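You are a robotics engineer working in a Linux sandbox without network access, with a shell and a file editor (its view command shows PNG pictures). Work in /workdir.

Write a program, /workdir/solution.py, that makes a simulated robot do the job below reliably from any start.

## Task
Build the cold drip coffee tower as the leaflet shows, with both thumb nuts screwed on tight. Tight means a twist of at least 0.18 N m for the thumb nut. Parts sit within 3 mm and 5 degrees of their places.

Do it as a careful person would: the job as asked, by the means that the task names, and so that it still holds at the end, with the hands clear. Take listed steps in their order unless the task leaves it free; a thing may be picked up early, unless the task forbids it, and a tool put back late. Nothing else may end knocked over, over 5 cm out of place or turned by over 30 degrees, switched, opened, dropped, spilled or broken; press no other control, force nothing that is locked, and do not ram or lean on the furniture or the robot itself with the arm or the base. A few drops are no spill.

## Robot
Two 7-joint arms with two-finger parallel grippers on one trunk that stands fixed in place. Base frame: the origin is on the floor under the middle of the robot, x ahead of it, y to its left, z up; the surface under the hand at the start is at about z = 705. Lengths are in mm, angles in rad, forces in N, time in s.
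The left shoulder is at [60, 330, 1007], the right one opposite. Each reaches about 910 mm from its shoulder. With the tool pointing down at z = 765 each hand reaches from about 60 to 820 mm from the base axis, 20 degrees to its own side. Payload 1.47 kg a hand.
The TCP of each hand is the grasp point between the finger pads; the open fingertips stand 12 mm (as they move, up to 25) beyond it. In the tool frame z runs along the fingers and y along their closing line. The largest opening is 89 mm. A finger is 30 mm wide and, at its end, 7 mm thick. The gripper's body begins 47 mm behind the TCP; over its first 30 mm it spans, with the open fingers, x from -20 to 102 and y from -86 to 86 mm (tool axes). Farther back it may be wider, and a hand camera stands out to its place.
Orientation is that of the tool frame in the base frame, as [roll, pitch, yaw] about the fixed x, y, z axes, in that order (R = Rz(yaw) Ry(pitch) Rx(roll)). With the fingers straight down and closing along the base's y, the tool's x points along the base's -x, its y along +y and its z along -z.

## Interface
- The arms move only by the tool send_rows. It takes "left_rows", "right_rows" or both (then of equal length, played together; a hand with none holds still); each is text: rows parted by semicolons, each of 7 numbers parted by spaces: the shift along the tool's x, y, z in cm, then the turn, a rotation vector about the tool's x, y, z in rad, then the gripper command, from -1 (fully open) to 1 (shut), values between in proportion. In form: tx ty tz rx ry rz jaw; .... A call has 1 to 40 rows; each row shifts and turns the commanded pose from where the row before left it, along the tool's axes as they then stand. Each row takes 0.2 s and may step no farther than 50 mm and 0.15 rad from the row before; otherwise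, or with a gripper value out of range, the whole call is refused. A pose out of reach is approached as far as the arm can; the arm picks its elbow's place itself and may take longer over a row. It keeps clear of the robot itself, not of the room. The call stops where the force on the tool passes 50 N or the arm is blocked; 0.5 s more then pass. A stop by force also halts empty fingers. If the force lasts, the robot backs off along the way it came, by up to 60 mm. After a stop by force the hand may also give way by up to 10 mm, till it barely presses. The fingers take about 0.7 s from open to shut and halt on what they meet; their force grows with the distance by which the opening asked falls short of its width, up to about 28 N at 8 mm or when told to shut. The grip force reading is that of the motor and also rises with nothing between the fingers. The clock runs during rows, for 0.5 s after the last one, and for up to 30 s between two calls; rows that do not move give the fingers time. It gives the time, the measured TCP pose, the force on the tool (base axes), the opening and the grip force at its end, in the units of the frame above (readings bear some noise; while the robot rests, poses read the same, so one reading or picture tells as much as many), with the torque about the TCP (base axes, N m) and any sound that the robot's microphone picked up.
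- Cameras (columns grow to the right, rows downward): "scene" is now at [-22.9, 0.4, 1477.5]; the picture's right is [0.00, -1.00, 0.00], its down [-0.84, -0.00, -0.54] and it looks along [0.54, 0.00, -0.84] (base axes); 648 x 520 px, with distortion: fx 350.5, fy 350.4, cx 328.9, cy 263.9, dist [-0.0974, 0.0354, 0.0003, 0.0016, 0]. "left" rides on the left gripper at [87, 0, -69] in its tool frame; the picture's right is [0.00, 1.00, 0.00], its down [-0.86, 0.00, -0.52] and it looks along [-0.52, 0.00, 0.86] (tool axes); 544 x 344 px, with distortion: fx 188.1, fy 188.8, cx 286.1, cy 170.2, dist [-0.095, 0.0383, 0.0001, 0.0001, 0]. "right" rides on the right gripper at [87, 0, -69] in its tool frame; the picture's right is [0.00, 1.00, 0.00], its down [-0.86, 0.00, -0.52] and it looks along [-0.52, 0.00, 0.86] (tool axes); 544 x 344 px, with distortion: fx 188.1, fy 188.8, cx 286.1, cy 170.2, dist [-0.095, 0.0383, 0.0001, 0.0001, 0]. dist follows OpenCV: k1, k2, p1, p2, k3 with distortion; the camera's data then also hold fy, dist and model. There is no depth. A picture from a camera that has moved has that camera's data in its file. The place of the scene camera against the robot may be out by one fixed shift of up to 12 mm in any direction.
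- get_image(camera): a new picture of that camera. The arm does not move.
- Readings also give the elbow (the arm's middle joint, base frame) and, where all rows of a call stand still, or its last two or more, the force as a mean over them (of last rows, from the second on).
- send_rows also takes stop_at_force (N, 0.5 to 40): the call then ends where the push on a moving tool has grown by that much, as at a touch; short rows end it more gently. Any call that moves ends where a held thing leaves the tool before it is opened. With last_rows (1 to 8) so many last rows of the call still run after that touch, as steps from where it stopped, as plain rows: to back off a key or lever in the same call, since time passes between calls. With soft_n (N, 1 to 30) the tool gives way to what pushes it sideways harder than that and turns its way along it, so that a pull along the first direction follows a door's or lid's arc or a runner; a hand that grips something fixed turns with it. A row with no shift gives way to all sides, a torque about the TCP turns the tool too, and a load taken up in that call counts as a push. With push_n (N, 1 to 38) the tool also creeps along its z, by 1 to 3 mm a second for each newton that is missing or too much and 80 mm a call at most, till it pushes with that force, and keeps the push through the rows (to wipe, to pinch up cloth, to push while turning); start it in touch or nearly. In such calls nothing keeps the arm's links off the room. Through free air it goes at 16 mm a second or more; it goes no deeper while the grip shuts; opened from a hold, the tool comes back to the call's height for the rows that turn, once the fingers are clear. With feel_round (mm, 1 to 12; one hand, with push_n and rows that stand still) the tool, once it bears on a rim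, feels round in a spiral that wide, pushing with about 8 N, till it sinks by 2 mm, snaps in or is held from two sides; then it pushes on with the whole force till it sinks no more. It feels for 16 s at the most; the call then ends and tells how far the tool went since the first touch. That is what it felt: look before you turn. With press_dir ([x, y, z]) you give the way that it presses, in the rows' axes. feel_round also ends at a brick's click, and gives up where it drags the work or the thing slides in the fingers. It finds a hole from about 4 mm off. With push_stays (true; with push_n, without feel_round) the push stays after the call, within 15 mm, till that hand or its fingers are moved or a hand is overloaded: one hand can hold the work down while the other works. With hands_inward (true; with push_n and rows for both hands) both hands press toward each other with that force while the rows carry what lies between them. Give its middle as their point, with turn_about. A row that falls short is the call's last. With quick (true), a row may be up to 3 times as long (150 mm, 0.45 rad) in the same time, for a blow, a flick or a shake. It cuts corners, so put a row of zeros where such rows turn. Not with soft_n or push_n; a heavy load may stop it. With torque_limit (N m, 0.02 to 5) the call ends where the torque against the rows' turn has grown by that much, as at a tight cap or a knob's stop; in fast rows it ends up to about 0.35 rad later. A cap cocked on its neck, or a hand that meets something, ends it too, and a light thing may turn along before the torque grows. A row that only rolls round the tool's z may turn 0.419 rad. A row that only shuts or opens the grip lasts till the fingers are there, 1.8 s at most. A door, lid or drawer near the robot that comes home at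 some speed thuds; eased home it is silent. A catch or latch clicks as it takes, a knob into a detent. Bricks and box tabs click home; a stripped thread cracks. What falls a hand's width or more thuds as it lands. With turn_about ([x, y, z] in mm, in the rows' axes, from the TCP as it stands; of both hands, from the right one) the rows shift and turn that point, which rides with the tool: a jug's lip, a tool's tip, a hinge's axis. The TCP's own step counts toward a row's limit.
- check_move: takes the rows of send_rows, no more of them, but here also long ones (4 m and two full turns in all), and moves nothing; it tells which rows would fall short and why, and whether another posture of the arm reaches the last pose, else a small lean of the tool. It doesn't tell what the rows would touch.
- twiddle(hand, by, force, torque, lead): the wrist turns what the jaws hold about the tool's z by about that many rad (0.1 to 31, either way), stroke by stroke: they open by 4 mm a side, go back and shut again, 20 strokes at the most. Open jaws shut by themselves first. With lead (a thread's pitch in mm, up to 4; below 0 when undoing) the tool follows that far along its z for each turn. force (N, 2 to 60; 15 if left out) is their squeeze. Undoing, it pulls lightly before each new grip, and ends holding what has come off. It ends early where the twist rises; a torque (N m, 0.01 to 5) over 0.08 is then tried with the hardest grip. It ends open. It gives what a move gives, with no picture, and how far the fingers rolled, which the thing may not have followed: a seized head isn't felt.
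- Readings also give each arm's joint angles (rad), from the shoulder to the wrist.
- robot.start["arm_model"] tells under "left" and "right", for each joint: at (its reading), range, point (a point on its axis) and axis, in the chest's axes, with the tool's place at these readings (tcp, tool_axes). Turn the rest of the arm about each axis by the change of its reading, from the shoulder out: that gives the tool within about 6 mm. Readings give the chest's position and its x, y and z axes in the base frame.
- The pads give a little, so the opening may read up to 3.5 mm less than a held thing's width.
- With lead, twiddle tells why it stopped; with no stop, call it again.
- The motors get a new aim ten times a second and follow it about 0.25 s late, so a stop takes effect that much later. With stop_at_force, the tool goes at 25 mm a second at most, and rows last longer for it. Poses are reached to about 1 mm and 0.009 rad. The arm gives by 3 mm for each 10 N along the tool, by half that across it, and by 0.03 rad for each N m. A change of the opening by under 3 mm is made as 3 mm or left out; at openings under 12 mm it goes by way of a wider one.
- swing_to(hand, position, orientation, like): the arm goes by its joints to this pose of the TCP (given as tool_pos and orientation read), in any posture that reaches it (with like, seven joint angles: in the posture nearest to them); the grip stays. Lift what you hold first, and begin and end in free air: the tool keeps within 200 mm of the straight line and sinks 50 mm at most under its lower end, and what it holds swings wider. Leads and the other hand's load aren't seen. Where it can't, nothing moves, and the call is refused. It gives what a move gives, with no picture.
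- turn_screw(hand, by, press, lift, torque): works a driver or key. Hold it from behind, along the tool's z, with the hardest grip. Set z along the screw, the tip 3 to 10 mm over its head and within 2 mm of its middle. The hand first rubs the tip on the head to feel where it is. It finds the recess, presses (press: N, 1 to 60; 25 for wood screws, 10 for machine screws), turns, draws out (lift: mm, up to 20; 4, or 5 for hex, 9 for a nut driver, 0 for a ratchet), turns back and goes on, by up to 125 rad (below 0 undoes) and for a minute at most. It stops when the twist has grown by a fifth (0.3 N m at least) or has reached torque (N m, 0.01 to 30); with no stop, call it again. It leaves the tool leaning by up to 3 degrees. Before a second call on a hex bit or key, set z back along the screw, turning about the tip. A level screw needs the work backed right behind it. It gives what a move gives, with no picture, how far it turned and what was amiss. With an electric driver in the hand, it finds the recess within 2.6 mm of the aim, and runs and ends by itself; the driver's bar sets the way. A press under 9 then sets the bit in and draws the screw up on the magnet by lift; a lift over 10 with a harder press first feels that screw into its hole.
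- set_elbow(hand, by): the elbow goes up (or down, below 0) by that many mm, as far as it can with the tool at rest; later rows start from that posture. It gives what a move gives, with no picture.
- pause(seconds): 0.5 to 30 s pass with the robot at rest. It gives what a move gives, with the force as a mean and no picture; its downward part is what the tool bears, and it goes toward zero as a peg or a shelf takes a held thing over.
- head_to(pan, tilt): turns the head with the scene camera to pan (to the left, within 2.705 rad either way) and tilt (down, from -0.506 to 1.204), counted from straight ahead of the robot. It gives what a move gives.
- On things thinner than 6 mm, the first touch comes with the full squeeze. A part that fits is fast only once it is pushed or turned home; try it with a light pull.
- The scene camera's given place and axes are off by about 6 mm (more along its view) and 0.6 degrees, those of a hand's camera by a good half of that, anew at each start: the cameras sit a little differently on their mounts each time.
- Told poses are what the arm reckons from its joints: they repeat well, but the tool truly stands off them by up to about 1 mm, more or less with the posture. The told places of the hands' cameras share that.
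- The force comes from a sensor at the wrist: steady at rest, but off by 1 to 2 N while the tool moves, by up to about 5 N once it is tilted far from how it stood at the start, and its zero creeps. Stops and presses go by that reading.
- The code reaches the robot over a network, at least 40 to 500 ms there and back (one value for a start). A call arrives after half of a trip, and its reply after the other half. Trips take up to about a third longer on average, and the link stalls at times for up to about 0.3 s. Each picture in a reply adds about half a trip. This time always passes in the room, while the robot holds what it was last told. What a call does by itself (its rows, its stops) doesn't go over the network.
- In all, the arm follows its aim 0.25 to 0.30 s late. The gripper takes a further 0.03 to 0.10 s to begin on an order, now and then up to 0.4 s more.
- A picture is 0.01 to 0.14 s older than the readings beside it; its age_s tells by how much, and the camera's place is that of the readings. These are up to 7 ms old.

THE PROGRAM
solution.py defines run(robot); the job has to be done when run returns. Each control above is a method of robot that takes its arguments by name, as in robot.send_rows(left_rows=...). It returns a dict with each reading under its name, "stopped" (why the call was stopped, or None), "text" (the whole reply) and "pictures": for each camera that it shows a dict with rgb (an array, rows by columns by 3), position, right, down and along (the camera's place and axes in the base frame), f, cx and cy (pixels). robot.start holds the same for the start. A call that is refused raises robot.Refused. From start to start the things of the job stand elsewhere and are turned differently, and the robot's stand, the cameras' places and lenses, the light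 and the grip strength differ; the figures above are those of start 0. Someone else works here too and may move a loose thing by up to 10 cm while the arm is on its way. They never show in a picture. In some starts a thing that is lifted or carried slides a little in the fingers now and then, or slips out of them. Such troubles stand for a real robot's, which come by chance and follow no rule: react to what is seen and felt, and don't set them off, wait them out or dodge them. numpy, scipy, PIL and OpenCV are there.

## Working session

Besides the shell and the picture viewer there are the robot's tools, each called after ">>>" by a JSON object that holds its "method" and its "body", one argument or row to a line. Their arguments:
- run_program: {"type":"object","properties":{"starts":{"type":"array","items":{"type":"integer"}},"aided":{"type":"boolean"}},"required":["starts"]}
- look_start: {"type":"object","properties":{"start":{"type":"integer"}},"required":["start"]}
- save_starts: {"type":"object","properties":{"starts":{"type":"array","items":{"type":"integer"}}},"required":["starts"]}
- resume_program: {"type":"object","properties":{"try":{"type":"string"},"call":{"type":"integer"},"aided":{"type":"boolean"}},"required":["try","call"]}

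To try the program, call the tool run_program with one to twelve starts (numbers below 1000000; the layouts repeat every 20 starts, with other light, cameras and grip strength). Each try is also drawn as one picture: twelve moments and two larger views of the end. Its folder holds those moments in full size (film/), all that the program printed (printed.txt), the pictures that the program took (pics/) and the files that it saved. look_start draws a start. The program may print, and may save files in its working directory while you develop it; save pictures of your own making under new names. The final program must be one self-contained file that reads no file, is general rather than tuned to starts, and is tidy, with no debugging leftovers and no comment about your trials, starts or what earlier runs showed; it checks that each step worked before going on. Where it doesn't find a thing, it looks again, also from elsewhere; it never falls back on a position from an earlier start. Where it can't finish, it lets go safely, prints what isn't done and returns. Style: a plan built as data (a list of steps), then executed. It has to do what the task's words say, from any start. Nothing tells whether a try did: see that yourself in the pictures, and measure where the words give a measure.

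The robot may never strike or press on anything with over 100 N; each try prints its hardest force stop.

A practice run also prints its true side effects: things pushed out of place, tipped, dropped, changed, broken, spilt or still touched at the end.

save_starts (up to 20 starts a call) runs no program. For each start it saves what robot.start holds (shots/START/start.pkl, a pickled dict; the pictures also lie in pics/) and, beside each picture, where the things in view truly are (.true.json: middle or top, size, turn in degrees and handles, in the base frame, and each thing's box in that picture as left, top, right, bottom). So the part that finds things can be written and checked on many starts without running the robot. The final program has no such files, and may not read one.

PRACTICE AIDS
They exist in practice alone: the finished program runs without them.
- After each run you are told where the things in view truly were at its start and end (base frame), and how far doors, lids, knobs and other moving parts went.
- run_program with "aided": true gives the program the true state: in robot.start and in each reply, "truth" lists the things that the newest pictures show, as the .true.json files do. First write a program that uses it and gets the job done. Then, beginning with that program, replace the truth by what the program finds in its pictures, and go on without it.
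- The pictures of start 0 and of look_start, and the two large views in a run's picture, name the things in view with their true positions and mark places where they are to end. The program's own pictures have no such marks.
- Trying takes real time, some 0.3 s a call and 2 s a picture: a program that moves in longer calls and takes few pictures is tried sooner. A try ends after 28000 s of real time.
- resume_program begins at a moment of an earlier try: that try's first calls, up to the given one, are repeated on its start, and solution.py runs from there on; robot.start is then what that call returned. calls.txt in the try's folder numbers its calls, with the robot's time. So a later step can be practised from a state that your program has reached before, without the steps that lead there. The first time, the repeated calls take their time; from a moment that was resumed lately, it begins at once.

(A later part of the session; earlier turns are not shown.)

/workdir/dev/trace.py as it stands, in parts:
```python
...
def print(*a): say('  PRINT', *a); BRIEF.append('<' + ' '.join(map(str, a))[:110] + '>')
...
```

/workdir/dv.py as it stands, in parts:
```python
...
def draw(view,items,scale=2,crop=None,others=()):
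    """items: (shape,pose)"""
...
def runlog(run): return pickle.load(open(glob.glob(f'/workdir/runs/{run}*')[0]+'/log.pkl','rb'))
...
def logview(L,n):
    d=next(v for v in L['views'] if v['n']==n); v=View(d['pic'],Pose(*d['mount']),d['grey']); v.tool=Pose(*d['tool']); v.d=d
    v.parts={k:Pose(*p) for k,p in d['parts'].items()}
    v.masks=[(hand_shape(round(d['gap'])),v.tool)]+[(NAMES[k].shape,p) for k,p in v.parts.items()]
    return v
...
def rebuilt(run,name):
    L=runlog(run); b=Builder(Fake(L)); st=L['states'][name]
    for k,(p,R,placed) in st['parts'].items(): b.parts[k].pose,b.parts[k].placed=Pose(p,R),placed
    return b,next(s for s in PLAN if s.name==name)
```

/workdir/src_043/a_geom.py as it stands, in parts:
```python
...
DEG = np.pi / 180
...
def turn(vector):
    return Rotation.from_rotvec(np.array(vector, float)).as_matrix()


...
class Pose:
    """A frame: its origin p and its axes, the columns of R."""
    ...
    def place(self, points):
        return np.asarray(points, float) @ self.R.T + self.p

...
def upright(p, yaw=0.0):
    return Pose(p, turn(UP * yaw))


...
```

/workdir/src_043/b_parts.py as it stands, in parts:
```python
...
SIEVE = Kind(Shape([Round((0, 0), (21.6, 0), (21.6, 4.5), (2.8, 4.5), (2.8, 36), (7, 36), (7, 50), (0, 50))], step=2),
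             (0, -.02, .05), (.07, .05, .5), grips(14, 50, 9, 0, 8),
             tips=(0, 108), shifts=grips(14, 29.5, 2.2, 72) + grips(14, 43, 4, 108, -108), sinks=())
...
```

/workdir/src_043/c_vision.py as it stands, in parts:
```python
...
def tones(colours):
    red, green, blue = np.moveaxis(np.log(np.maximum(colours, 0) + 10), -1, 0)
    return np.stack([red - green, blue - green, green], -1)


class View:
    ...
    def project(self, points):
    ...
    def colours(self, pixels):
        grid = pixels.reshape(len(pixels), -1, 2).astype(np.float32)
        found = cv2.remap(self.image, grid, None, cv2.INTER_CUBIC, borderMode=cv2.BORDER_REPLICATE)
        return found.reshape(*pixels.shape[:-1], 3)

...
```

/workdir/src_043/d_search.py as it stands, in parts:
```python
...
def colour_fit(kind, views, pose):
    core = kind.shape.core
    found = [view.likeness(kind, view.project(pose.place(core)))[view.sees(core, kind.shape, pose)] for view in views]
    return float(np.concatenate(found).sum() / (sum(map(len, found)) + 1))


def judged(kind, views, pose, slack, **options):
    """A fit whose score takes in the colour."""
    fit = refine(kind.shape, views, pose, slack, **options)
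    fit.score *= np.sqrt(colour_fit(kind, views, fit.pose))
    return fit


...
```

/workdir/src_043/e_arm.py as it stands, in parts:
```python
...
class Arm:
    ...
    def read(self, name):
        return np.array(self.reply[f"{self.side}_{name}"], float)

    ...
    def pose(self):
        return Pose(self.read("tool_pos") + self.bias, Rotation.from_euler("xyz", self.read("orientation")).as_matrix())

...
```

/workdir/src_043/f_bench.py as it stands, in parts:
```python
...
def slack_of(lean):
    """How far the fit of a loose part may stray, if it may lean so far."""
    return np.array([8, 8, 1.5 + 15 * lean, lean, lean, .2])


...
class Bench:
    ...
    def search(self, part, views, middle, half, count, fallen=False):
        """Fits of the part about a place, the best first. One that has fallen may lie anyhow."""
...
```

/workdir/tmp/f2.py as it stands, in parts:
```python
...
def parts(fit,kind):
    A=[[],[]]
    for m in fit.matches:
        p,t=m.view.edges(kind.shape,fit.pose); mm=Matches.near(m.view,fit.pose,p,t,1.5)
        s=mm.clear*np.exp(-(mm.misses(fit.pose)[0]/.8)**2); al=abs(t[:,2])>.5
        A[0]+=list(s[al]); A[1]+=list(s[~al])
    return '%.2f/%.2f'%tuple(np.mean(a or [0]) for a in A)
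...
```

View /workdir/runs/043_start225/film.png

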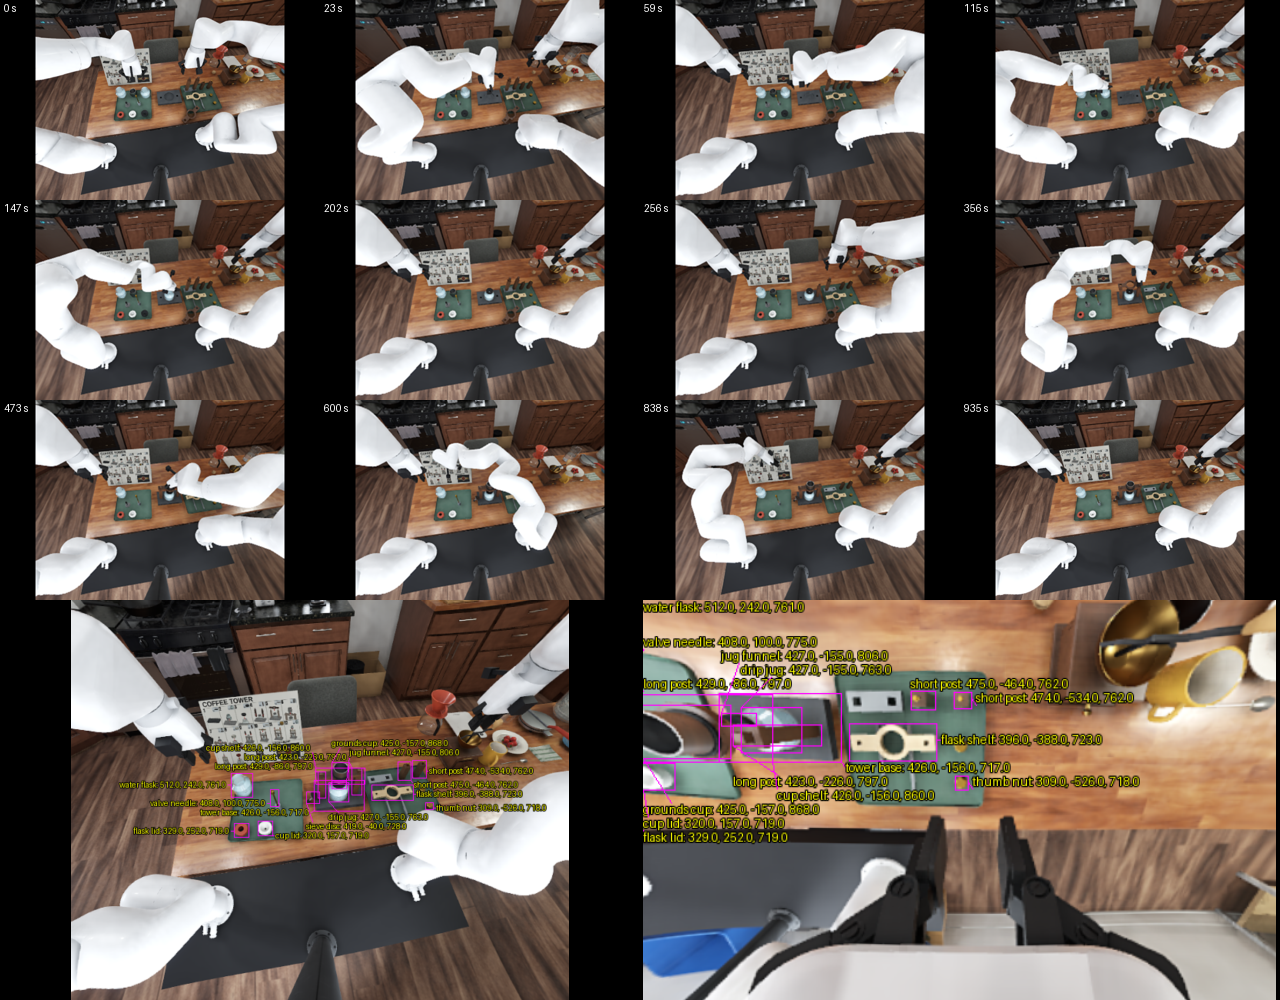

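```bash
cd /workdir && cat > tmp/q3.py <<'EOF'
exec(open('/workdir/dv.py').read())
L=runlog('043_start225')
ims=[]
for n in (257,259,261):
    v=logview(L,n); uv=v.project(np.array([[419,-40,728.]]))[0]; print(n,uv)
    im=cv2.resize(np.clip(v.image,0,255).astype(np.uint8)[:,:,::-1],None,fx=2,fy=2,interpolation=cv2.INTER_CUBIC)
    cv2.circle(im,tuple((uv*2).astype(int)),45,(255,0,255),1); ims.append(im)
cv2.imwrite('tmp/o.png',np.vstack(ims))
EOF
python3 tmp/q3.py; cat src/d_search.py; cat src/c_vision.py
```

```text
257 [276.49 116.39]
259 [196.72 117.55]
261 [232.21  92.81]

# ---------------------------------------------------------------- searching and calibrating

def plan_maps(kind, views, grid):
    """The views laid onto a level grid: where they show the kind's colour, and edges (as doubled directions)."""
    total, seen = 0.0, 0.5
    for view in views:
        pixels = view.project(grid)
        flat = cv2.GaussianBlur(view.colours(pixels), (0, 0), 0.5)
        slope = cv2.Sobel(flat, -1, 0, 1) + 1j * cv2.Sobel(flat, -1, 1, 0)
        doubled = (slope ** 2).sum(-1)
        doubled /= abs(doubled) + 45.0 ** 2
        inside = view.inside(pixels)[..., None]
        total = total + np.stack([view.likeness(kind, pixels), doubled.real, doubled.imag], -1) * inside
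        seen = seen + inside
    return (total / seen).astype(np.float32)


def blobs(kind, tip, views, middle, half, count, cell=2.0):
    """The poses about `middle` at which the views show the colour and the level edges of the kind, so tipped."""
    shape, rest = kind.shape, kind.shape.resting(tip)
    points, tangents = shape.edges(rest.local(UP * 2000))
    points, tangents = rest.place(points), tangents @ rest.R.T
    points, tangents = points[abs(tangents[:, 2]) < 0.5], tangents[abs(tangents[:, 2]) < 0.5]
    layers = np.round(points[:, 2] / 8).astype(int)
    side = int(norm(points[:, :2]).max() / cell) + 3
    near = np.arange(-side, side + 1) * cell
    xs, ys = (middle[i] + np.arange(-half[i] - near[-1], half[i] + near[-1], cell) for i in (0, 1))
    yaws = np.arange(0, 2 * np.pi if tip else kind.period or DEG, 5 * DEG if side > 20 else 15 * DEG)
    colour, edge = np.zeros((2, len(yaws), len(xs), len(ys)), np.float32)
    for layer, _ in Counter(layers).most_common(3):
        level = layers == layer
        height = points[level, 2].mean()
        maps = plan_maps(kind, views, np.stack(np.broadcast_arrays(xs[:, None], ys, middle[2] + height), -1))
        section = np.stack(np.broadcast_arrays(near[:, None], near, height - 1), -1)
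        for index, yaw in enumerate(yaws):
            turned = upright((0, 0, 0), yaw)
            solid = shape.distance((turned @ rest).local(section)) < 0
            colour[index] += cv2.filter2D(maps[..., 0], -1, solid / max(solid.sum(), 1))
            across = -((tangents[level] @ turned.R.T) @ [1, 1j, 0]) ** 2
            outline = np.zeros(solid.shape, complex)
            np.add.at(outline, tuple(np.round(turned.place(points[level])[:, :2] / cell).astype(int).T + side), across)
            edge[index] += cv2.filter2D(maps[..., 1], -1, outline.real) + cv2.filter2D(maps[..., 2], -1, outline.imag)
    scores = np.maximum(edge, 0) * np.maximum(colour, 0)
    scores *= (abs(xs - middle[0]) < half[0])[:, None] & (abs(ys - middle[1]) < half[1])
    for _ in range(count * 2 if tip else count):        # a lying part is offered both ways round
        k, i, j = np.unravel_index(scores.argmax(), scores.shape)
        if scores[k, i, j] > 0:
            yield upright((xs[i], ys[j], middle[2]), yaws[k]) @ rest
        alike = (np.cos(yaws - yaws[k]) > 0) | (tip == 0)
        scores[alike[:, None, None] & (np.hypot(xs[:, None] - xs[i], ys - ys[j]) < 15)] = 0


def colour_fit(kind, views, pose):
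    core = kind.shape.core
    found = [view.likeness(kind, view.project(pose.place(core)))[view.sees(core, kind.shape, pose)] for view in views]
    return float(np.concatenate(found).sum() / (sum(map(len, found)) + 1))


def judged(kind, views, pose, slack, **options):
    """A fit whose score takes in the colour."""
    fit = refine(kind.shape, views, pose, slack, **options)
    fit.score *= np.sqrt(colour_fit(kind, views, fit.pose))
    return fit


def polished(kind, views, fit, slack, **options):
    """Fits again from poses round about, as long as that finds a better one."""
    middle, lean = kind.shape.middle, min(slack[3], 0.12)
    nudges = [(5 * way, 0 * way) for way in np.eye(3)]
    nudges += [(0 * UP, lean * way) for way in np.eye(3)[:2] if lean > 0.03]
    nudges += [(0 * UP, UP * 8 / kind.shape.reach)]
    for _ in range(3):
        start = fit
        for shift, spin in nudges:
            for sign in (1, -1):
                pose = fit.pose.moved(sign * shift, sign * spin)
                pose.p += fit.pose.R @ middle - pose.R @ middle
                trial = judged(kind, views, pose, slack, **options)
                fit = trial if trial.score > fit.score + 0.01 else fit
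        if fit is start:
            break
    return fit


def leaning(kind, views, fit, slack):
    """The best of this fit and of those that lean to any side: a little about the top, or far about the middle."""
    top, middle = fit.pose.place([UP * kind.shape.height, kind.shape.middle])
    starts = [fit.pose.about(pivot, lean * turn(UP * way * 45 * DEG)[0])
              for pivot, lean in ((top, 0.12), (top, 0.28), (middle, 0.45), (middle, 0.7)) for way in range(8)]
    return max([fit] + [judged(kind, views, pose, slack) for pose in starts], key=lambda fit: fit.score)


def candidates(kind, views, middle, half, slack, count=4, tip=0):
    """Fits of the kind to its likeliest blobs, the best first."""
    fits = [judged(kind, views, pose, slack) for pose in blobs(kind, tip, views, middle, half, count)]
    return sorted(fits, key=lambda fit: -fit.score)


def calibrate(sightings, base):
    """Finds the base's pose and the cameras' seats that suit all pictures of the base best.
    `sightings` holds a list of Matches for each camera."""
    def unpack(x):
        mounts = [Pose(m[:3], turn(m[3:] / 100)) for m in x[4:].reshape(-1, 6)]
        return upright(base.p + x[:3], base.yaw + x[3] / 100), mounts

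    def misses(x):
        pose, mounts = unpack(x)
        found = [x[4:] / 30, [150 * (pose.p[2] - TABLE)]]      # the pictures hardly tell the height from the seats
        for mount, matches in zip(mounts, sightings):
            for m in matches:
                m.view.camera = m.view.told @ mount
                top = (m.points[:, 2] > BASE.shape.height - 0.1) & (m.clear > 0.3)
                found.append(((m.view.project(pose.place(m.points[top])) - m.pixels[top]) * m.normals[top]).sum(1))
        return np.concatenate(found)

    result = least_squares(misses, np.zeros(4 + 6 * len(sightings)), loss="soft_l1", f_scale=0.3)
    return *unpack(result.x), float(np.mean(np.abs(misses(result.x)) < 1))


def calibrate_on(base, view_sets):
    """Calibrates each camera by its set of views. Returns the base's pose, the seats and the share of edges met."""
    sightings = []
    for views in view_sets:
        found = [candidates(BASE, [view], base.p, (45, 45), [8, 8, 10, .01, .01, .15], count=1) for view in views]
        sightings.append([fits[0].matches[0] for fits in found if fits and fits[0].score > 0.3])
        if len(sightings[-1]) < len(views) - 2:
            return base, [], 0.0
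    for matches in sightings:       # the base looks the same either way round
        for m in matches:
            placed = norm(m.view.project(base.place(m.points)) - m.pixels).sum()
            if norm(m.view.project(base.place(m.points * [-1, -1, 1])) - m.pixels).sum() < placed:
                m.points = m.points * [-1, -1, 1]
    base = calibrate(sightings, base)[0]
    sightings = [[Matches.near(m.view, base, *m.view.edges(BASE.shape, base), 1.5) for m in matches]
                 for matches in sightings]
    return calibrate(sightings, base)

# ---------------------------------------------------------------- pictures

def tones(colours):
    red, green, blue = np.moveaxis(np.log(np.maximum(colours, 0) + 10), -1, 0)
    return np.stack([red - green, blue - green, green], -1)


class View:
    """One picture and its camera. `masks` are the (shape, pose) pairs of what stood there."""

    def __init__(self, picture, mount=Pose(), grey=(85, 85, 85)):
        axes = np.stack([picture["right"], picture["down"], picture["along"]], 1)
        self.told = Pose(picture["position"], Rotation.from_matrix(axes).as_matrix())
        self.camera = self.told @ mount
        self.masks, self.grey = [], np.array(grey, float)
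        self.focus = np.array([picture["f"], picture["fy"]])
        self.centre = np.array([picture["cx"], picture["cy"]])
        self.lens = np.array(picture["dist"], float)
        self.image = cv2.GaussianBlur(np.asarray(picture["rgb"], np.float32), (0, 0), 0.6)
        self.size = np.array(self.image.shape[1::-1])

    def within(self, frame):
        """This view with everything counted from the given frame."""
        view, back = copy(self), frame.inverse()
        view.camera, view.masks = back @ self.camera, [(shape, back @ pose) for shape, pose in self.masks]
        return view

    def project(self, points):
        local = self.camera.local(points)
        x, y = (np.clip(local[..., i] / np.maximum(local[..., 2], 1.0), -3, 3) for i in (0, 1))
        k1, k2, p1, p2, k3 = self.lens
        r2 = x * x + y * y
        radial = 1 + r2 * (k1 + r2 * (k2 + r2 * k3))
        bent = np.stack([x * radial + 2 * p1 * x * y + p2 * (r2 + 2 * x * x),
                         y * radial + p1 * (r2 + 2 * y * y) + 2 * p2 * x * y], -1)
        return bent * self.focus + self.centre

    def slopes(self, points):
        """Pixels per mm, as (point, base axis, picture axis)."""
        return (self.project(points[:, None] + 0.1 * np.eye(3)) - self.project(points)[:, None]) / 0.1

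    def inside(self, pixels, border=4):
        return ((pixels > border) & (pixels < self.size - 1 - border)).all(-1)

    def sees(self, points, shape, pose):
        """Which of these points of a shape (own frame) are in the picture and behind nothing else."""
        points = pose.place(points)
        seen = self.inside(self.project(points))
        for other, there in self.masks:
            if other.solids is not shape.solids or norm(there.place(shape.middle) - pose.place(shape.middle)) > 25:
                seen[seen] = ~other.hides(there.local(points[seen]), there.local(self.camera.p), 1.0)
        return seen

    def colours(self, pixels):
        grid = pixels.reshape(len(pixels), -1, 2).astype(np.float32)
        found = cv2.remap(self.image, grid, None, cv2.INTER_CUBIC, borderMode=cv2.BORDER_REPLICATE)
        return found.reshape(*pixels.shape[:-1], 3)

    def likeness(self, kind, pixels):
        """How well the colours at these pixels suit the kind, from 0 to 1."""
        off = (tones(self.colours(pixels)) - tones(self.grey) - kind.tone) / kind.spread
        return 1 / (1 + (off ** 2).sum(-1) / 4) ** 2

    def edges(self, shape, pose):
        """The model's edge points that show here, and their tangents, in its own frame."""
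        points, tangents = shape.edges(pose.local(self.camera.p))
        seen = self.sees(points, shape, pose)
        return points[seen], tangents[seen]

    def normals(self, points, tangents):
        along = unit(self.project(points + 0.2 * tangents) - self.project(points))
        return np.stack([-along[:, 1], along[:, 0]], 1)

    def nearest_edges(self, pixels, normals, span):
        """For each pixel: how far along its normal the picture has an edge, and how clear it is."""
        steps = np.arange(-span - 1.5, span + 1.6, 0.5)
        along = normals[:, ::-1] * [1, -1]
        line = pixels[:, None] + steps[:, None] * normals[:, None]
        profile = sum(self.colours(line + side * along[:, None]) for side in (-1, 0, 1)) / 3
        light = (np.maximum(profile, 1) / 128) ** 2         # the lens blurs light, not pixel values
        slope = norm(light[:, 2:] - light[:, :-2])
        before, here, after, steps = slope[:, :-2], slope[:, 1:-1], slope[:, 2:], steps[2:-2]
        contrast = 64 * here / np.sqrt(light[:, 2:-2].mean(2) + 0.05)
        worth = np.sqrt(contrast) * np.exp(-(steps / span) ** 2) * ((here >= before) & (here > after))
        best = np.arange(len(pixels)), worth.argmax(1)
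        bend = np.minimum(before[best] + after[best] - 2 * here[best], -1e-9)
        offset = steps[best[1]] + np.clip(0.25 * (before[best] - after[best]) / bend, -0.3, 0.3)
        strength = contrast[best] * (worth[best] > 0)
        return offset, strength ** 2 / (strength ** 2 + 9.0 ** 2)


@dataclass
class Matches:
    """Model points (own frame) and the picture edges that they should lie on."""
    view: View
    points: np.ndarray
    normals: np.ndarray
    pixels: np.ndarray
    clear: np.ndarray

    @classmethod
    def near(cls, view, pose, points, tangents, span):
        placed = pose.place(points)
        pixels, normals = view.project(placed), view.normals(placed, tangents @ pose.R.T)
        offset, clear = view.nearest_edges(pixels, normals, span)
        return cls(view, points, normals, pixels + offset[:, None] * normals, clear)

    def misses(self, pose):
        """Misses in pixels, and their slopes along the base axes."""
        placed = pose.place(self.points)
        miss = ((self.view.project(placed) - self.pixels) * self.normals).sum(1)
        return miss, np.einsum("nij,nj->ni", self.view.slopes(placed), self.normals)

    def weights(self, miss, scale):
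        return self.clear / (1 + (miss / scale) ** 2) ** 2


def as_seen(shape, view, pose):
    """The shape with just the edges that this view shows of it, each moved to where it shows."""
    points, tangents = view.edges(shape, pose)
    found = Matches.near(view, pose, points, tangents, 2)
    miss, slope = found.misses(pose)
    points = points - (slope * (miss / (slope ** 2).sum(1))[:, None]) @ pose.R
    clear = np.flatnonzero(found.clear > 0.25)
    kept = clear[np.unique(np.round(found.pixels[clear] / 2), axis=0, return_index=True)[1]]
    seen = copy(shape)
    seen.edges = lambda eye: (points[kept], tangents[kept])
    return seen


@dataclass
class Fit:
    pose: Pose
    score: float            # share of the expected edges that the pictures show
    count: int = 0
    crosswise: float = 1.0  # how well the edges across the part's axis show, against all its edges
    matches: list = field(default_factory=list)


def refine(shape, views, pose, slack, spans=(4, 3, 2, 1.5, 1.5), anchor=None, axes=np.eye(3)):
    """Fits the shape to the views. `slack` tells by how much it may shift along and turn about
    the columns of `axes`, counted from the anchor."""
    anchor = anchor or pose
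    basis = np.kron(np.eye(2), axes) * slack
    matches = []
    for index, span in enumerate(spans):
        if index % 3 == 0:
            shown = [(view, *view.edges(shape, pose)) for view in views]
        matches = [Matches.near(view, pose, p, t, span) for view, p, t in shown if len(p)]
        if not matches:
            return Fit(pose, 0.0)
        for _ in range(3):
            strayed = np.linalg.solve(basis, np.r_[pose.p - anchor.p, turn_of(pose.R @ anchor.R.T)])
            matrix, vector = np.eye(6), -strayed
            for match in matches:
                miss, slope = match.misses(pose)
                turning = np.cross(match.points, slope @ pose.R) * [1, 1, not shape.round]
                rows = np.hstack([slope, turning @ pose.R.T]) @ basis
                weighted = rows.T * match.weights(miss, span / 2) * 2
                matrix, vector = matrix + weighted @ rows, vector - weighted @ miss
            pose = pose.moved(*(basis @ np.linalg.solve(matrix, vector)).reshape(2, 3))
    found = np.concatenate([m.clear * np.exp(-(m.misses(pose)[0] / 0.8) ** 2) for m in matches])
    across = np.concatenate([abs(tangents[:, 2]) < 0.5 for _, _, tangents in shown])
    return Fit(pose, float(found.mean()), len(found), found @ across / (found.mean() * across.sum() + 1e-9), matches)
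```

View /workdir/tmp/o.png

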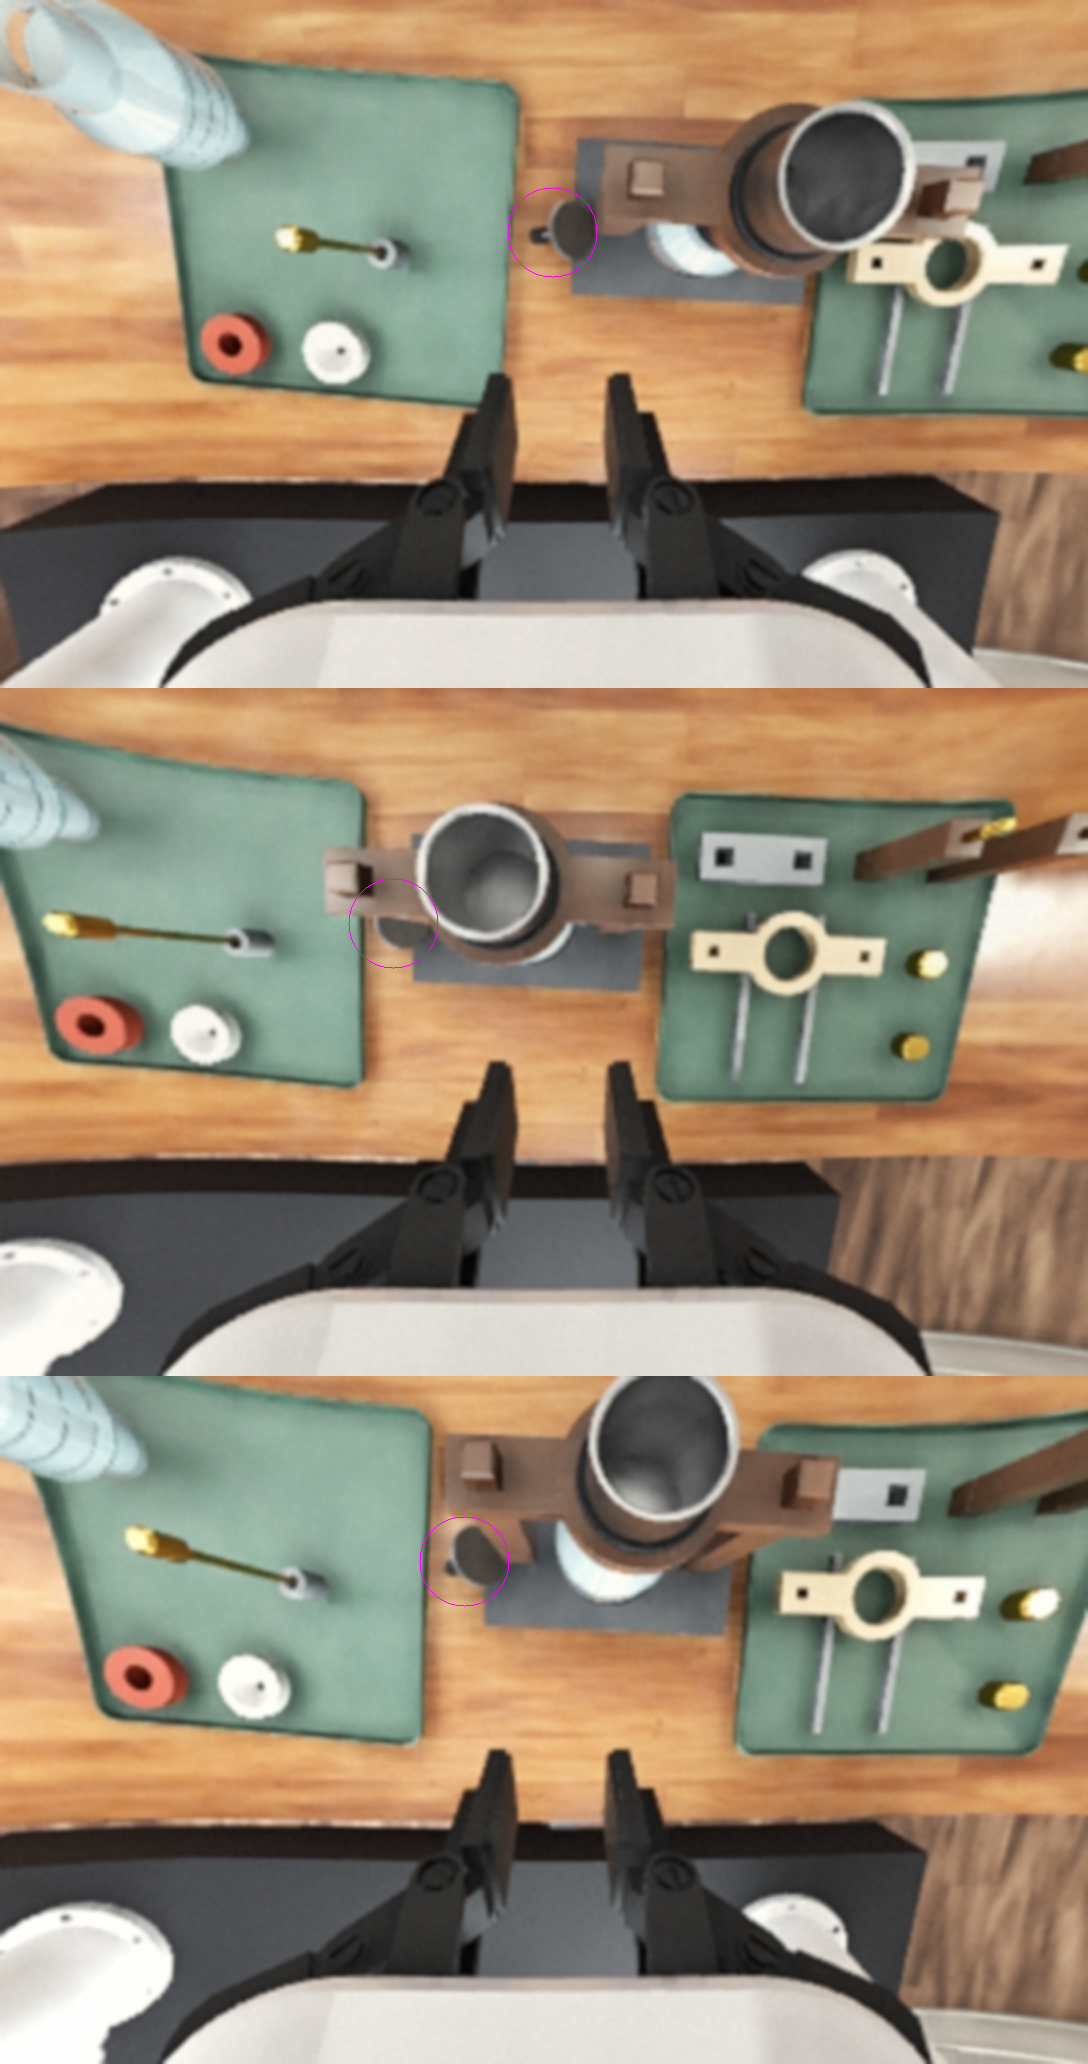

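```bash
cd /workdir && for d in runs/0[2-4]*; do f=$d/trace.txt; [ -f $f ] || continue; grep -q "slipped out" $f || continue; echo "## $d $(grep -c 'tower is built' $f)"; grep -E -B3 -A40 "PRINT.*slipped out" $f | grep -E "left the tool|slipped out|find_again|found again|  pick " | cut -c1-125 | sed 's/F\[.*gap/gap/' | head -7; done 2>/dev/null | head -230
```

```text
## runs/024_start2 0
## runs/024_start7 0
## runs/025_start15 0
   181 send r [ 489.3 -311.1  912.5] gap 0.0 j6 0.9 el 1303  stopped in row 5 (right hand
  PRINT cup shelf: the cup shelf slipped out of the fingers
  find_again cup shelf [ 451.5 -270.   891.5]
  found again [ 468.  -283.8  715.6] y126.7 t[-1.8 -0.8] tilt 2 true [ 0.2 -0.1  1.4] 0
  pick cup shelf right grip 0 [ 468.  -283.8  715.6] y-53.3 t[-1.8 -0.8] tilt 2
  find_again cup shelf [ 467.7 -284.   722. ]
  found again [ 467.9 -283.9  715.7] y126.7 t[-1.6 -0.7] tilt 2 true [ 0.3 -0.   1.3] 0
## runs/025_start2 0
   373 send r [ 475.  -309.8  905.9] gap 0.0 j6 0.9 el 1304  stopped in row 4 (right h
  PRINT flask shelf: the flask shelf slipped out of the fingers
  find_again flask shelf [ 467.4 -257.2  885. ]
  found again [ 472.1 -268.5  716.2] y97.9 t[0.3 0.2] tilt 0 true [-1.1  0.5  0.8] 0
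  pick flask shelf right grip 0 [ 472.1 -268.5  716.2] y-82.1 t[0.3 0.2] tilt 0
## runs/027_start110 1
   371 send r [ 480.8 -465.7  929.4] gap 0.0 j6 1.0 el 1302  stopped in row 5 (right hand
  PRINT first thumb nut: the first thumb nut slipped out of the fingers
  find_again first thumb nut [ 482.2 -466.3  906.5]
  found again [ 480.  -461.1  706.9] y8.7 t[-4.2  0.5] tilt 4 true [-1.3  0.   2.1] 0
  pick first thumb nut right grip 0 [ 480.  -461.1  706.9] y-6.4 t[-4.2  0.5] tilt 4
## runs/034_start123 0
   354 send r [ 527.3 -458.7  895.4] gap 0.0 j6 0.9 el 1291  stopped in row 4 (right hand): 
  PRINT flask shelf: the flask shelf slipped out of the fingers
  find_again flask shelf [ 524.9 -406.5  875. ]
  found again [ 524.3 -419.6  716.8] y92.4 t[0.2 0.5] tilt 1 true [-0.3 -0.4  0.2] 0
  pick flask shelf right grip 0 [ 524.3 -419.6  716.8] y-87.6 t[0.2 0.5] tilt 1
   536 send r [ 528.1 -547.   936. ] gap 0.0 j6 1.1 el 1286  stopped in row 5 (right hand
      TEXT heard: thud | stopped in row 5 (right hand): the held thing left the tool; the commanded pose is now the measured 
## runs/034_start139 1
   391 send r [ 451.6 -394.2  892.8] gap 0.0 j6 0.9 el 1304  stopped in row 4 (right hand): 
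  PRINT first thumb nut: the first thumb nut slipped out of the fingers
  find_again first thumb nut [ 451.5 -393.7  871.1]
  found again [ 450.5 -390.3  706.3] y-0.3 t[-0.7  3.9] tilt 4 true [ 0.6 -0.3  2.7] 0
  pick first thumb nut right grip 0 [ 450.5 -390.3  706.3] y-0.3 t[-0.7  3.9] tilt 4
## runs/036_start143 1
   787 send r [ 527.9 -459.4  767.2] gap 0.0 j6 0.6 el 1260  stopped in row 5 (right hand
  PRINT flask shelf: the flask shelf slipped out of the fingers
  find_again flask shelf [ 525.4 -407.1  747.1]
  found again [ 524.4 -408.1  717.1] y94.0 t[0.4 0.3] tilt 1 true [-0.5  0.  -0.1] 0
  pick flask shelf right grip 0 [ 524.4 -408.1  717.1] y-86.0 t[0.4 0.3] tilt 1
  PRINT first thumb nut: the first thumb nut slipped out of the fingers
  find_again first thumb nut [ 503.  -209.8  978.3]
## runs/041_start208 1
   500 send r [ 417.9 -486.7  763.8] gap 0.0 j6 0.4 el 1288  stopped in row 5 (right hand): 
  PRINT second thumb nut: the second thumb nut slipped out of the fingers
  find_again second thumb nut [ 417.3 -486.3  742.5]
  found again [ 418.2 -487.3  706.3] y-0.0 t[-0.  0.] tilt 0 true None
  pick second thumb nut right grip 0 [ 418.2 -487.3  706.3] y-15.0 t[-0.  0.] tilt 0
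## runs/042_start229 1
   525 send r [ 648.  -477.9  762.4] gap 0.0 j6 0.8 el 1193  stopped in row 5 (right hand): 
  PRINT second thumb nut: the second thumb nut slipped out of the fingers
  find_again second thumb nut [ 646.5 -479.1  741.9]
  found again [ 648.  -478.2  705.7] y0.0 t[0. 0.] tilt 0 true None
  pick second thumb nut right grip 0 [ 648.  -478.2  705.7] y-15.0 t[0. 0.] tilt 0
## runs/043_start225 0
   253 send l [ 367.  -119.3 1010.7] gap 0.0 j6 1.3 el 1279  stopped in row 9 (left hand): t
      TEXT heard: thud | stopped in row 9 (left hand): the held thing left the tool; the commanded pose is now the measured o
  PRINT sieve disc: the sieve disc slipped out of the fingers
  find_again sieve disc [ 367.3 -119.5  969.1]
  found again [716.6  85.6 731.1] y-17.7 t[-50.8  21.7] tilt 105 true None
  pick sieve disc right grip 2 [716.6  85.6 731.1] y-17.7 t[-50.8  21.7] tilt 105
  find_again sieve disc [694.4  95.  724.4]
## runs/043_start232 1
   385 send r [ 495.2 -549.5  764.1] gap 0.0 j6 0.6 el 1257  stopped in row 5 (right hand
  PRINT first thumb nut: the first thumb nut slipped out of the fingers
  find_again first thumb nut [ 493.6 -549.7  742.3]
  found again [ 494.2 -548.1  706. ] y0.0 t[ 0. -0.] tilt 0 true None
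  pick first thumb nut right grip 0 [ 494.2 -548.1  706. ] y-45.0 t[ 0. -0.] tilt 0
## runs/043_start235 1
   396 send r [ 516.2 -401.7  765.2] gap 0.0 j6 0.5 el 1267  stopped in row 5 (right hand
  PRINT first thumb nut: the first thumb nut slipped out of the fingers
  find_again first thumb nut [ 516.3 -403.   744. ]
  found again [ 515.6 -404.7  704.4] y0.1 t[-4.6  3.1] tilt 6 true None
  pick first thumb nut right grip 0 [ 515.6 -404.7  704.4] y-30.0 t[-4.6  3.1] tilt 6
## runs/043_start237 1
   333 send r [ 551.1 -249.6  769.1] gap 0.4 j6 0.6 el 1255  stopped in row 5 (right hand): the
  PRINT flask shelf: the flask shelf slipped out of the fingers
  find_again flask shelf [ 557.  -195.   747.3]
  found again [ 556.2 -198.1  715.9] y84.1 t[-0.8  0.7] tilt 1 true None
  pick flask shelf right grip 0 [ 556.2 -198.1  715.9] y-95.9 t[-0.8  0.7] tilt 1
   702 send l [525.3 293.6 871.7] gap 0.0 j6 0.5 el 1301  stopped in row 5 (left hand): the 
  PRINT valve needle: the valve needle slipped out of the fingers
## runs/043_start238 1
   237 send l [421.1 342.5 937.4] gap 0.0 j6 1.0 el 1300  stopped in row 4 (left hand): t
      TEXT heard: thud | stopped in row 4 (left hand): the held thing left the tool; the commanded pose is now the measured o
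  PRINT sieve disc: the sieve disc slipped out of the fingers
  find_again sieve disc [420.7 343.  896. ]
  found again [417.5 343.2 708.1] y0.0 t[ 0.1 -0. ] tilt 0 true None
  pick sieve disc left grip 0 [417.5 343.2 708.1] y30.0 t[ 0.1 -0. ] tilt 0
## runs/043_start239 1
   503 send r [ 529.3 -390.5  978.2] gap 0.0 j6 1.1 el 1300  stopped in row 6 (right hand): 
      TEXT heard: thud | stopped in row 6 (right hand): the held thing left the tool; the commanded pose is now the measured 
  PRINT second thumb nut: the second thumb nut slipped out of the fingers
  find_again second thumb nut [ 529.3 -391.7  956.1]
  found again [ 528.5 -390.5  706.4] y-0.0 t[0. 0.] tilt 0 true None
  pick second thumb nut right grip 0 [ 528.5 -390.5  706.4] y-30.0 t[0. 0.] tilt 0
```

```bash
cd /workdir && sed -n 60,231p src/a_geom.py | grep -n -A12 "def resting"; cat > tmp/q4.py <<'EOF'
exec(open('/workdir/dv.py').read())
L=runlog('043_start225'); b,step=rebuilt('043_start225','sieve disc')
p=b.parts['sieve disc']; p.pose=None
views=[logview(L,n) for n in (257,259,261)]
near=np.array([367,-119,705.])
for tips in ((0,108),(0,140,108)):
    SIEVE.tips=tips; t=time.time()
    fits=b.search(p,views,near,200,4,True)
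    print(tips,time.time()-t)
    for f in fits[:6]: print('  ',round(f.score,2),f.count,round(f.crosswise,2),np.round(f.pose.place([0,0,25])),round(f.pose.tilt/DEG),f.pose.R[:,2],round(colour_fit(SIEVE,views,f.pose),2))
# near truth
best=[]
for yaw in range(0,360,30):
  for tilt in (120,137,155):
    P=upright((0,0,0),yaw*DEG)@Pose(R=turn([0,tilt*DEG,0])); P.p=np.array([419,-40,728.])-P.R@[0,0,25]
    f=judged(SIEVE,views,P,slack_of(.15)); best.append(f)
for f in sorted(best,key=lambda f:-f.score)[:4]: print('T ',round(f.score,2),f.count,round(f.crosswise,2),np.round(f.pose.place([0,0,25])),round(f.pose.tilt/DEG),f.pose.R[:,2],round(colour_fit(SIEVE,views,f.pose),2))
f=max(best,key=lambda f:f.score)
pickle.dump((f.pose.p,f.pose.R),open('tmp/sv225.pkl','wb'))
cv2.imwrite('tmp/o.png',np.hstack([cv2.resize(draw(v,[(SIEVE.shape,f.pose)],8,20),(500,500)) for v in views]))
for v in views:
    q=f.pose.place(np.array([[0,0,0],[8,0,0],[-8,0,0],[0,8,0],[0,0,45.]])); print(tones(v.colours(v.project(q)))-tones(v.grey))
EOF
OMP_NUM_THREADS=1 python3 tmp/q4.py
```

```text
144:    def resting(self, tip):
145-        """Its pose when it rests about the origin, tipped over by so many degrees."""
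146-        tipped = Pose(R=turn([0, tip * DEG, 0]))
147-        return tipped.moved(-np.r_[tipped.place(self.middle)[:2], tipped.place(self.points)[:, 2].min()])
148-
149-    def hides(self, points, eye, margin=-0.35):
150-        """Which of the points are out of the eye's sight behind this shape."""
151-        ways, lengths = unit(eye - points), norm(eye - points)
152-        along = ((self.middle - points) * ways).sum(1)
153-        spare = self.reach ** 2 - norm(self.middle - points) ** 2 + along ** 2
154-        hidden = np.zeros(len(points), bool)
155-        live = np.flatnonzero(spare > 0)
156-        half = np.sqrt(spare[live])
(0, 108) 3.6383819580078125
(0, 140, 108) 14.424813985824585
   0.13 401 0.99 [ 369. -217.  726.] 146 [-0.51  0.22 -0.83] 0.62
   0.1 386 1.03 [ 371. -190.  730.] 148 [-0.53  0.   -0.85] 0.69
   0.1 383 1.02 [ 374. -110.  729.] 147 [-0.51  0.2  -0.84] 0.63
   0.09 447 1.11 [ 369. -125.  727.] 141 [-0.62  0.12 -0.77] 0.57
   0.08 474 1.04 [372. -90. 732.] 142 [-0.61  0.07 -0.79] 0.58
T  0.31 363 0.96 [419. -41. 729.] 139 [-0.04  0.66 -0.75] 0.25
T  0.31 365 0.96 [419. -41. 729.] 139 [-0.04  0.66 -0.75] 0.25
T  0.3 381 0.97 [419. -41. 729.] 138 [-0.03  0.67 -0.75] 0.25
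T  0.17 451 1.09 [417. -39. 731.] 130 [-0.12  0.76 -0.64] 0.21
[[ 0.11 -0.08 -0.67]
 [ 0.13 -0.1  -0.73]
 [ 0.14 -0.07 -0.63]
 [ 0.12 -0.08 -0.64]
 [ 0.02  0.03 -0.75]]
[[ 0.15 -0.09 -0.22]
 [ 0.21 -0.16 -0.1 ]
 [ 0.15 -0.09 -0.34]
 [ 0.09 -0.07 -0.41]
 [ 0.07 -0.06 -0.4 ]]
[[ 0.11 -0.09 -0.58]
 [ 0.13 -0.09 -0.67]
 [ 0.11 -0.1  -0.53]
 [ 0.11 -0.1  -0.54]
 [ 0.02 -0.02 -0.1 ]]
```

View /workdir/tmp/o.png

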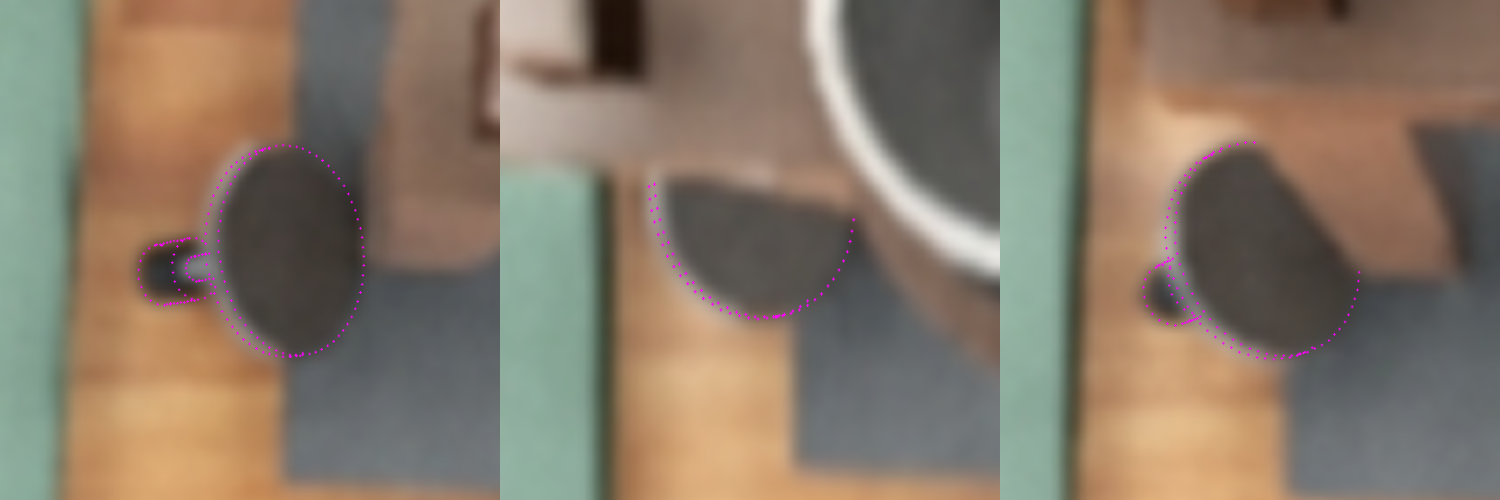

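```bash
cd /workdir && ls -t tmp/*.py | head -60 | tr '\n' ' '; echo; ls dev; grep -c "find_again" runs/0[2-4]*/trace.txt | grep -v ":0" | tr '\n' ' '; echo; grep -l -E "find_again|fallen" tmp/*.py | grep -v "/e[0-9]" | xargs ls -t | head
```

```text
tmp/q4.py tmp/q3.py tmp/q2.py tmp/e57.py tmp/q1.py tmp/c10.py tmp/e56.py tmp/c9.py tmp/h1.py tmp/s1.py tmp/e55.py tmp/unused.py tmp/e54.py tmp/e53.py tmp/n2.py tmp/e52.py tmp/n1.py tmp/e51.py tmp/n3.py tmp/p5.py tmp/p3.py tmp/e50.py tmp/e49.py tmp/p1.py tmp/e48.py tmp/c2.py tmp/e47.py tmp/c1.py tmp/sol_034.py tmp/v3.py tmp/e46.py tmp/v2.py tmp/f3.py tmp/e45.py tmp/e44.py tmp/e43.py tmp/v1.py tmp/f2.py tmp/e42.py tmp/o2.py tmp/e41.py tmp/o1.py tmp/e40.py tmp/f1.py tmp/e7.py tmp/k3.py tmp/e6.py tmp/p4.py tmp/e5.py tmp/p2.py tmp/e4.py tmp/e3.py tmp/k2.py tmp/e2.py tmp/e1.py tmp/k1.py tmp/v4.py tmp/u7.py tmp/u6.py tmp/u5.py 
drops.py
lab.py
lattice.py
model.py
scan.py
screw.py
survey.py
t1.py
t2.py
topple.py
trace.py
twist.py
x.py
runs/025_start15/trace.txt:3 runs/025_start2/trace.txt:1 runs/025_start3/trace.txt:2 runs/025_start7/trace.txt:6 runs/026_start10/trace.txt:15 runs/026_start9/trace.txt:15 runs/027_start109/trace.txt:1 runs/027_start110/trace.txt:1 runs/027_start111/trace.txt:1 runs/032_start107/trace.txt:7 runs/033_start120/trace.txt:1 runs/033_start124/trace.txt:2 runs/034_start123/trace.txt:4 runs/034_start136/trace.txt:1 runs/034_start137/trace.txt:1 runs/034_start138/trace.txt:1 runs/034_start139/trace.txt:2 runs/036_start143/trace.txt:24 runs/036_start148/trace.txt:11 runs/037_start143/trace.txt:4 runs/038_start143/trace.txt:11 runs/040_start103/trace.txt:4 runs/040_start118/trace.txt:1 runs/041_start200/trace.txt:1 runs/041_start202/trace.txt:1 runs/041_start203/trace.txt:1 runs/041_start208/trace.txt:2 runs/041_start210/trace.txt:1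 runs/042_start212/trace.txt:1 runs/042_start213/trace.txt:1 runs/042_start214/trace.txt:1 runs/042_start218/trace.txt:1 runs/042_start226/trace.txt:1 runs/042_start229/trace.txt:2 runs/043_start225/trace.txt:5 runs/043_start231/trace.txt:1 runs/043_start232/trace.txt:2 runs/043_start235/trace.txt:1 runs/043_start237/trace.txt:4 runs/043_start238/trace.txt:1 runs/043_start239/trace.txt:3 
tmp/sol_034.py
tmp/f1.py
```

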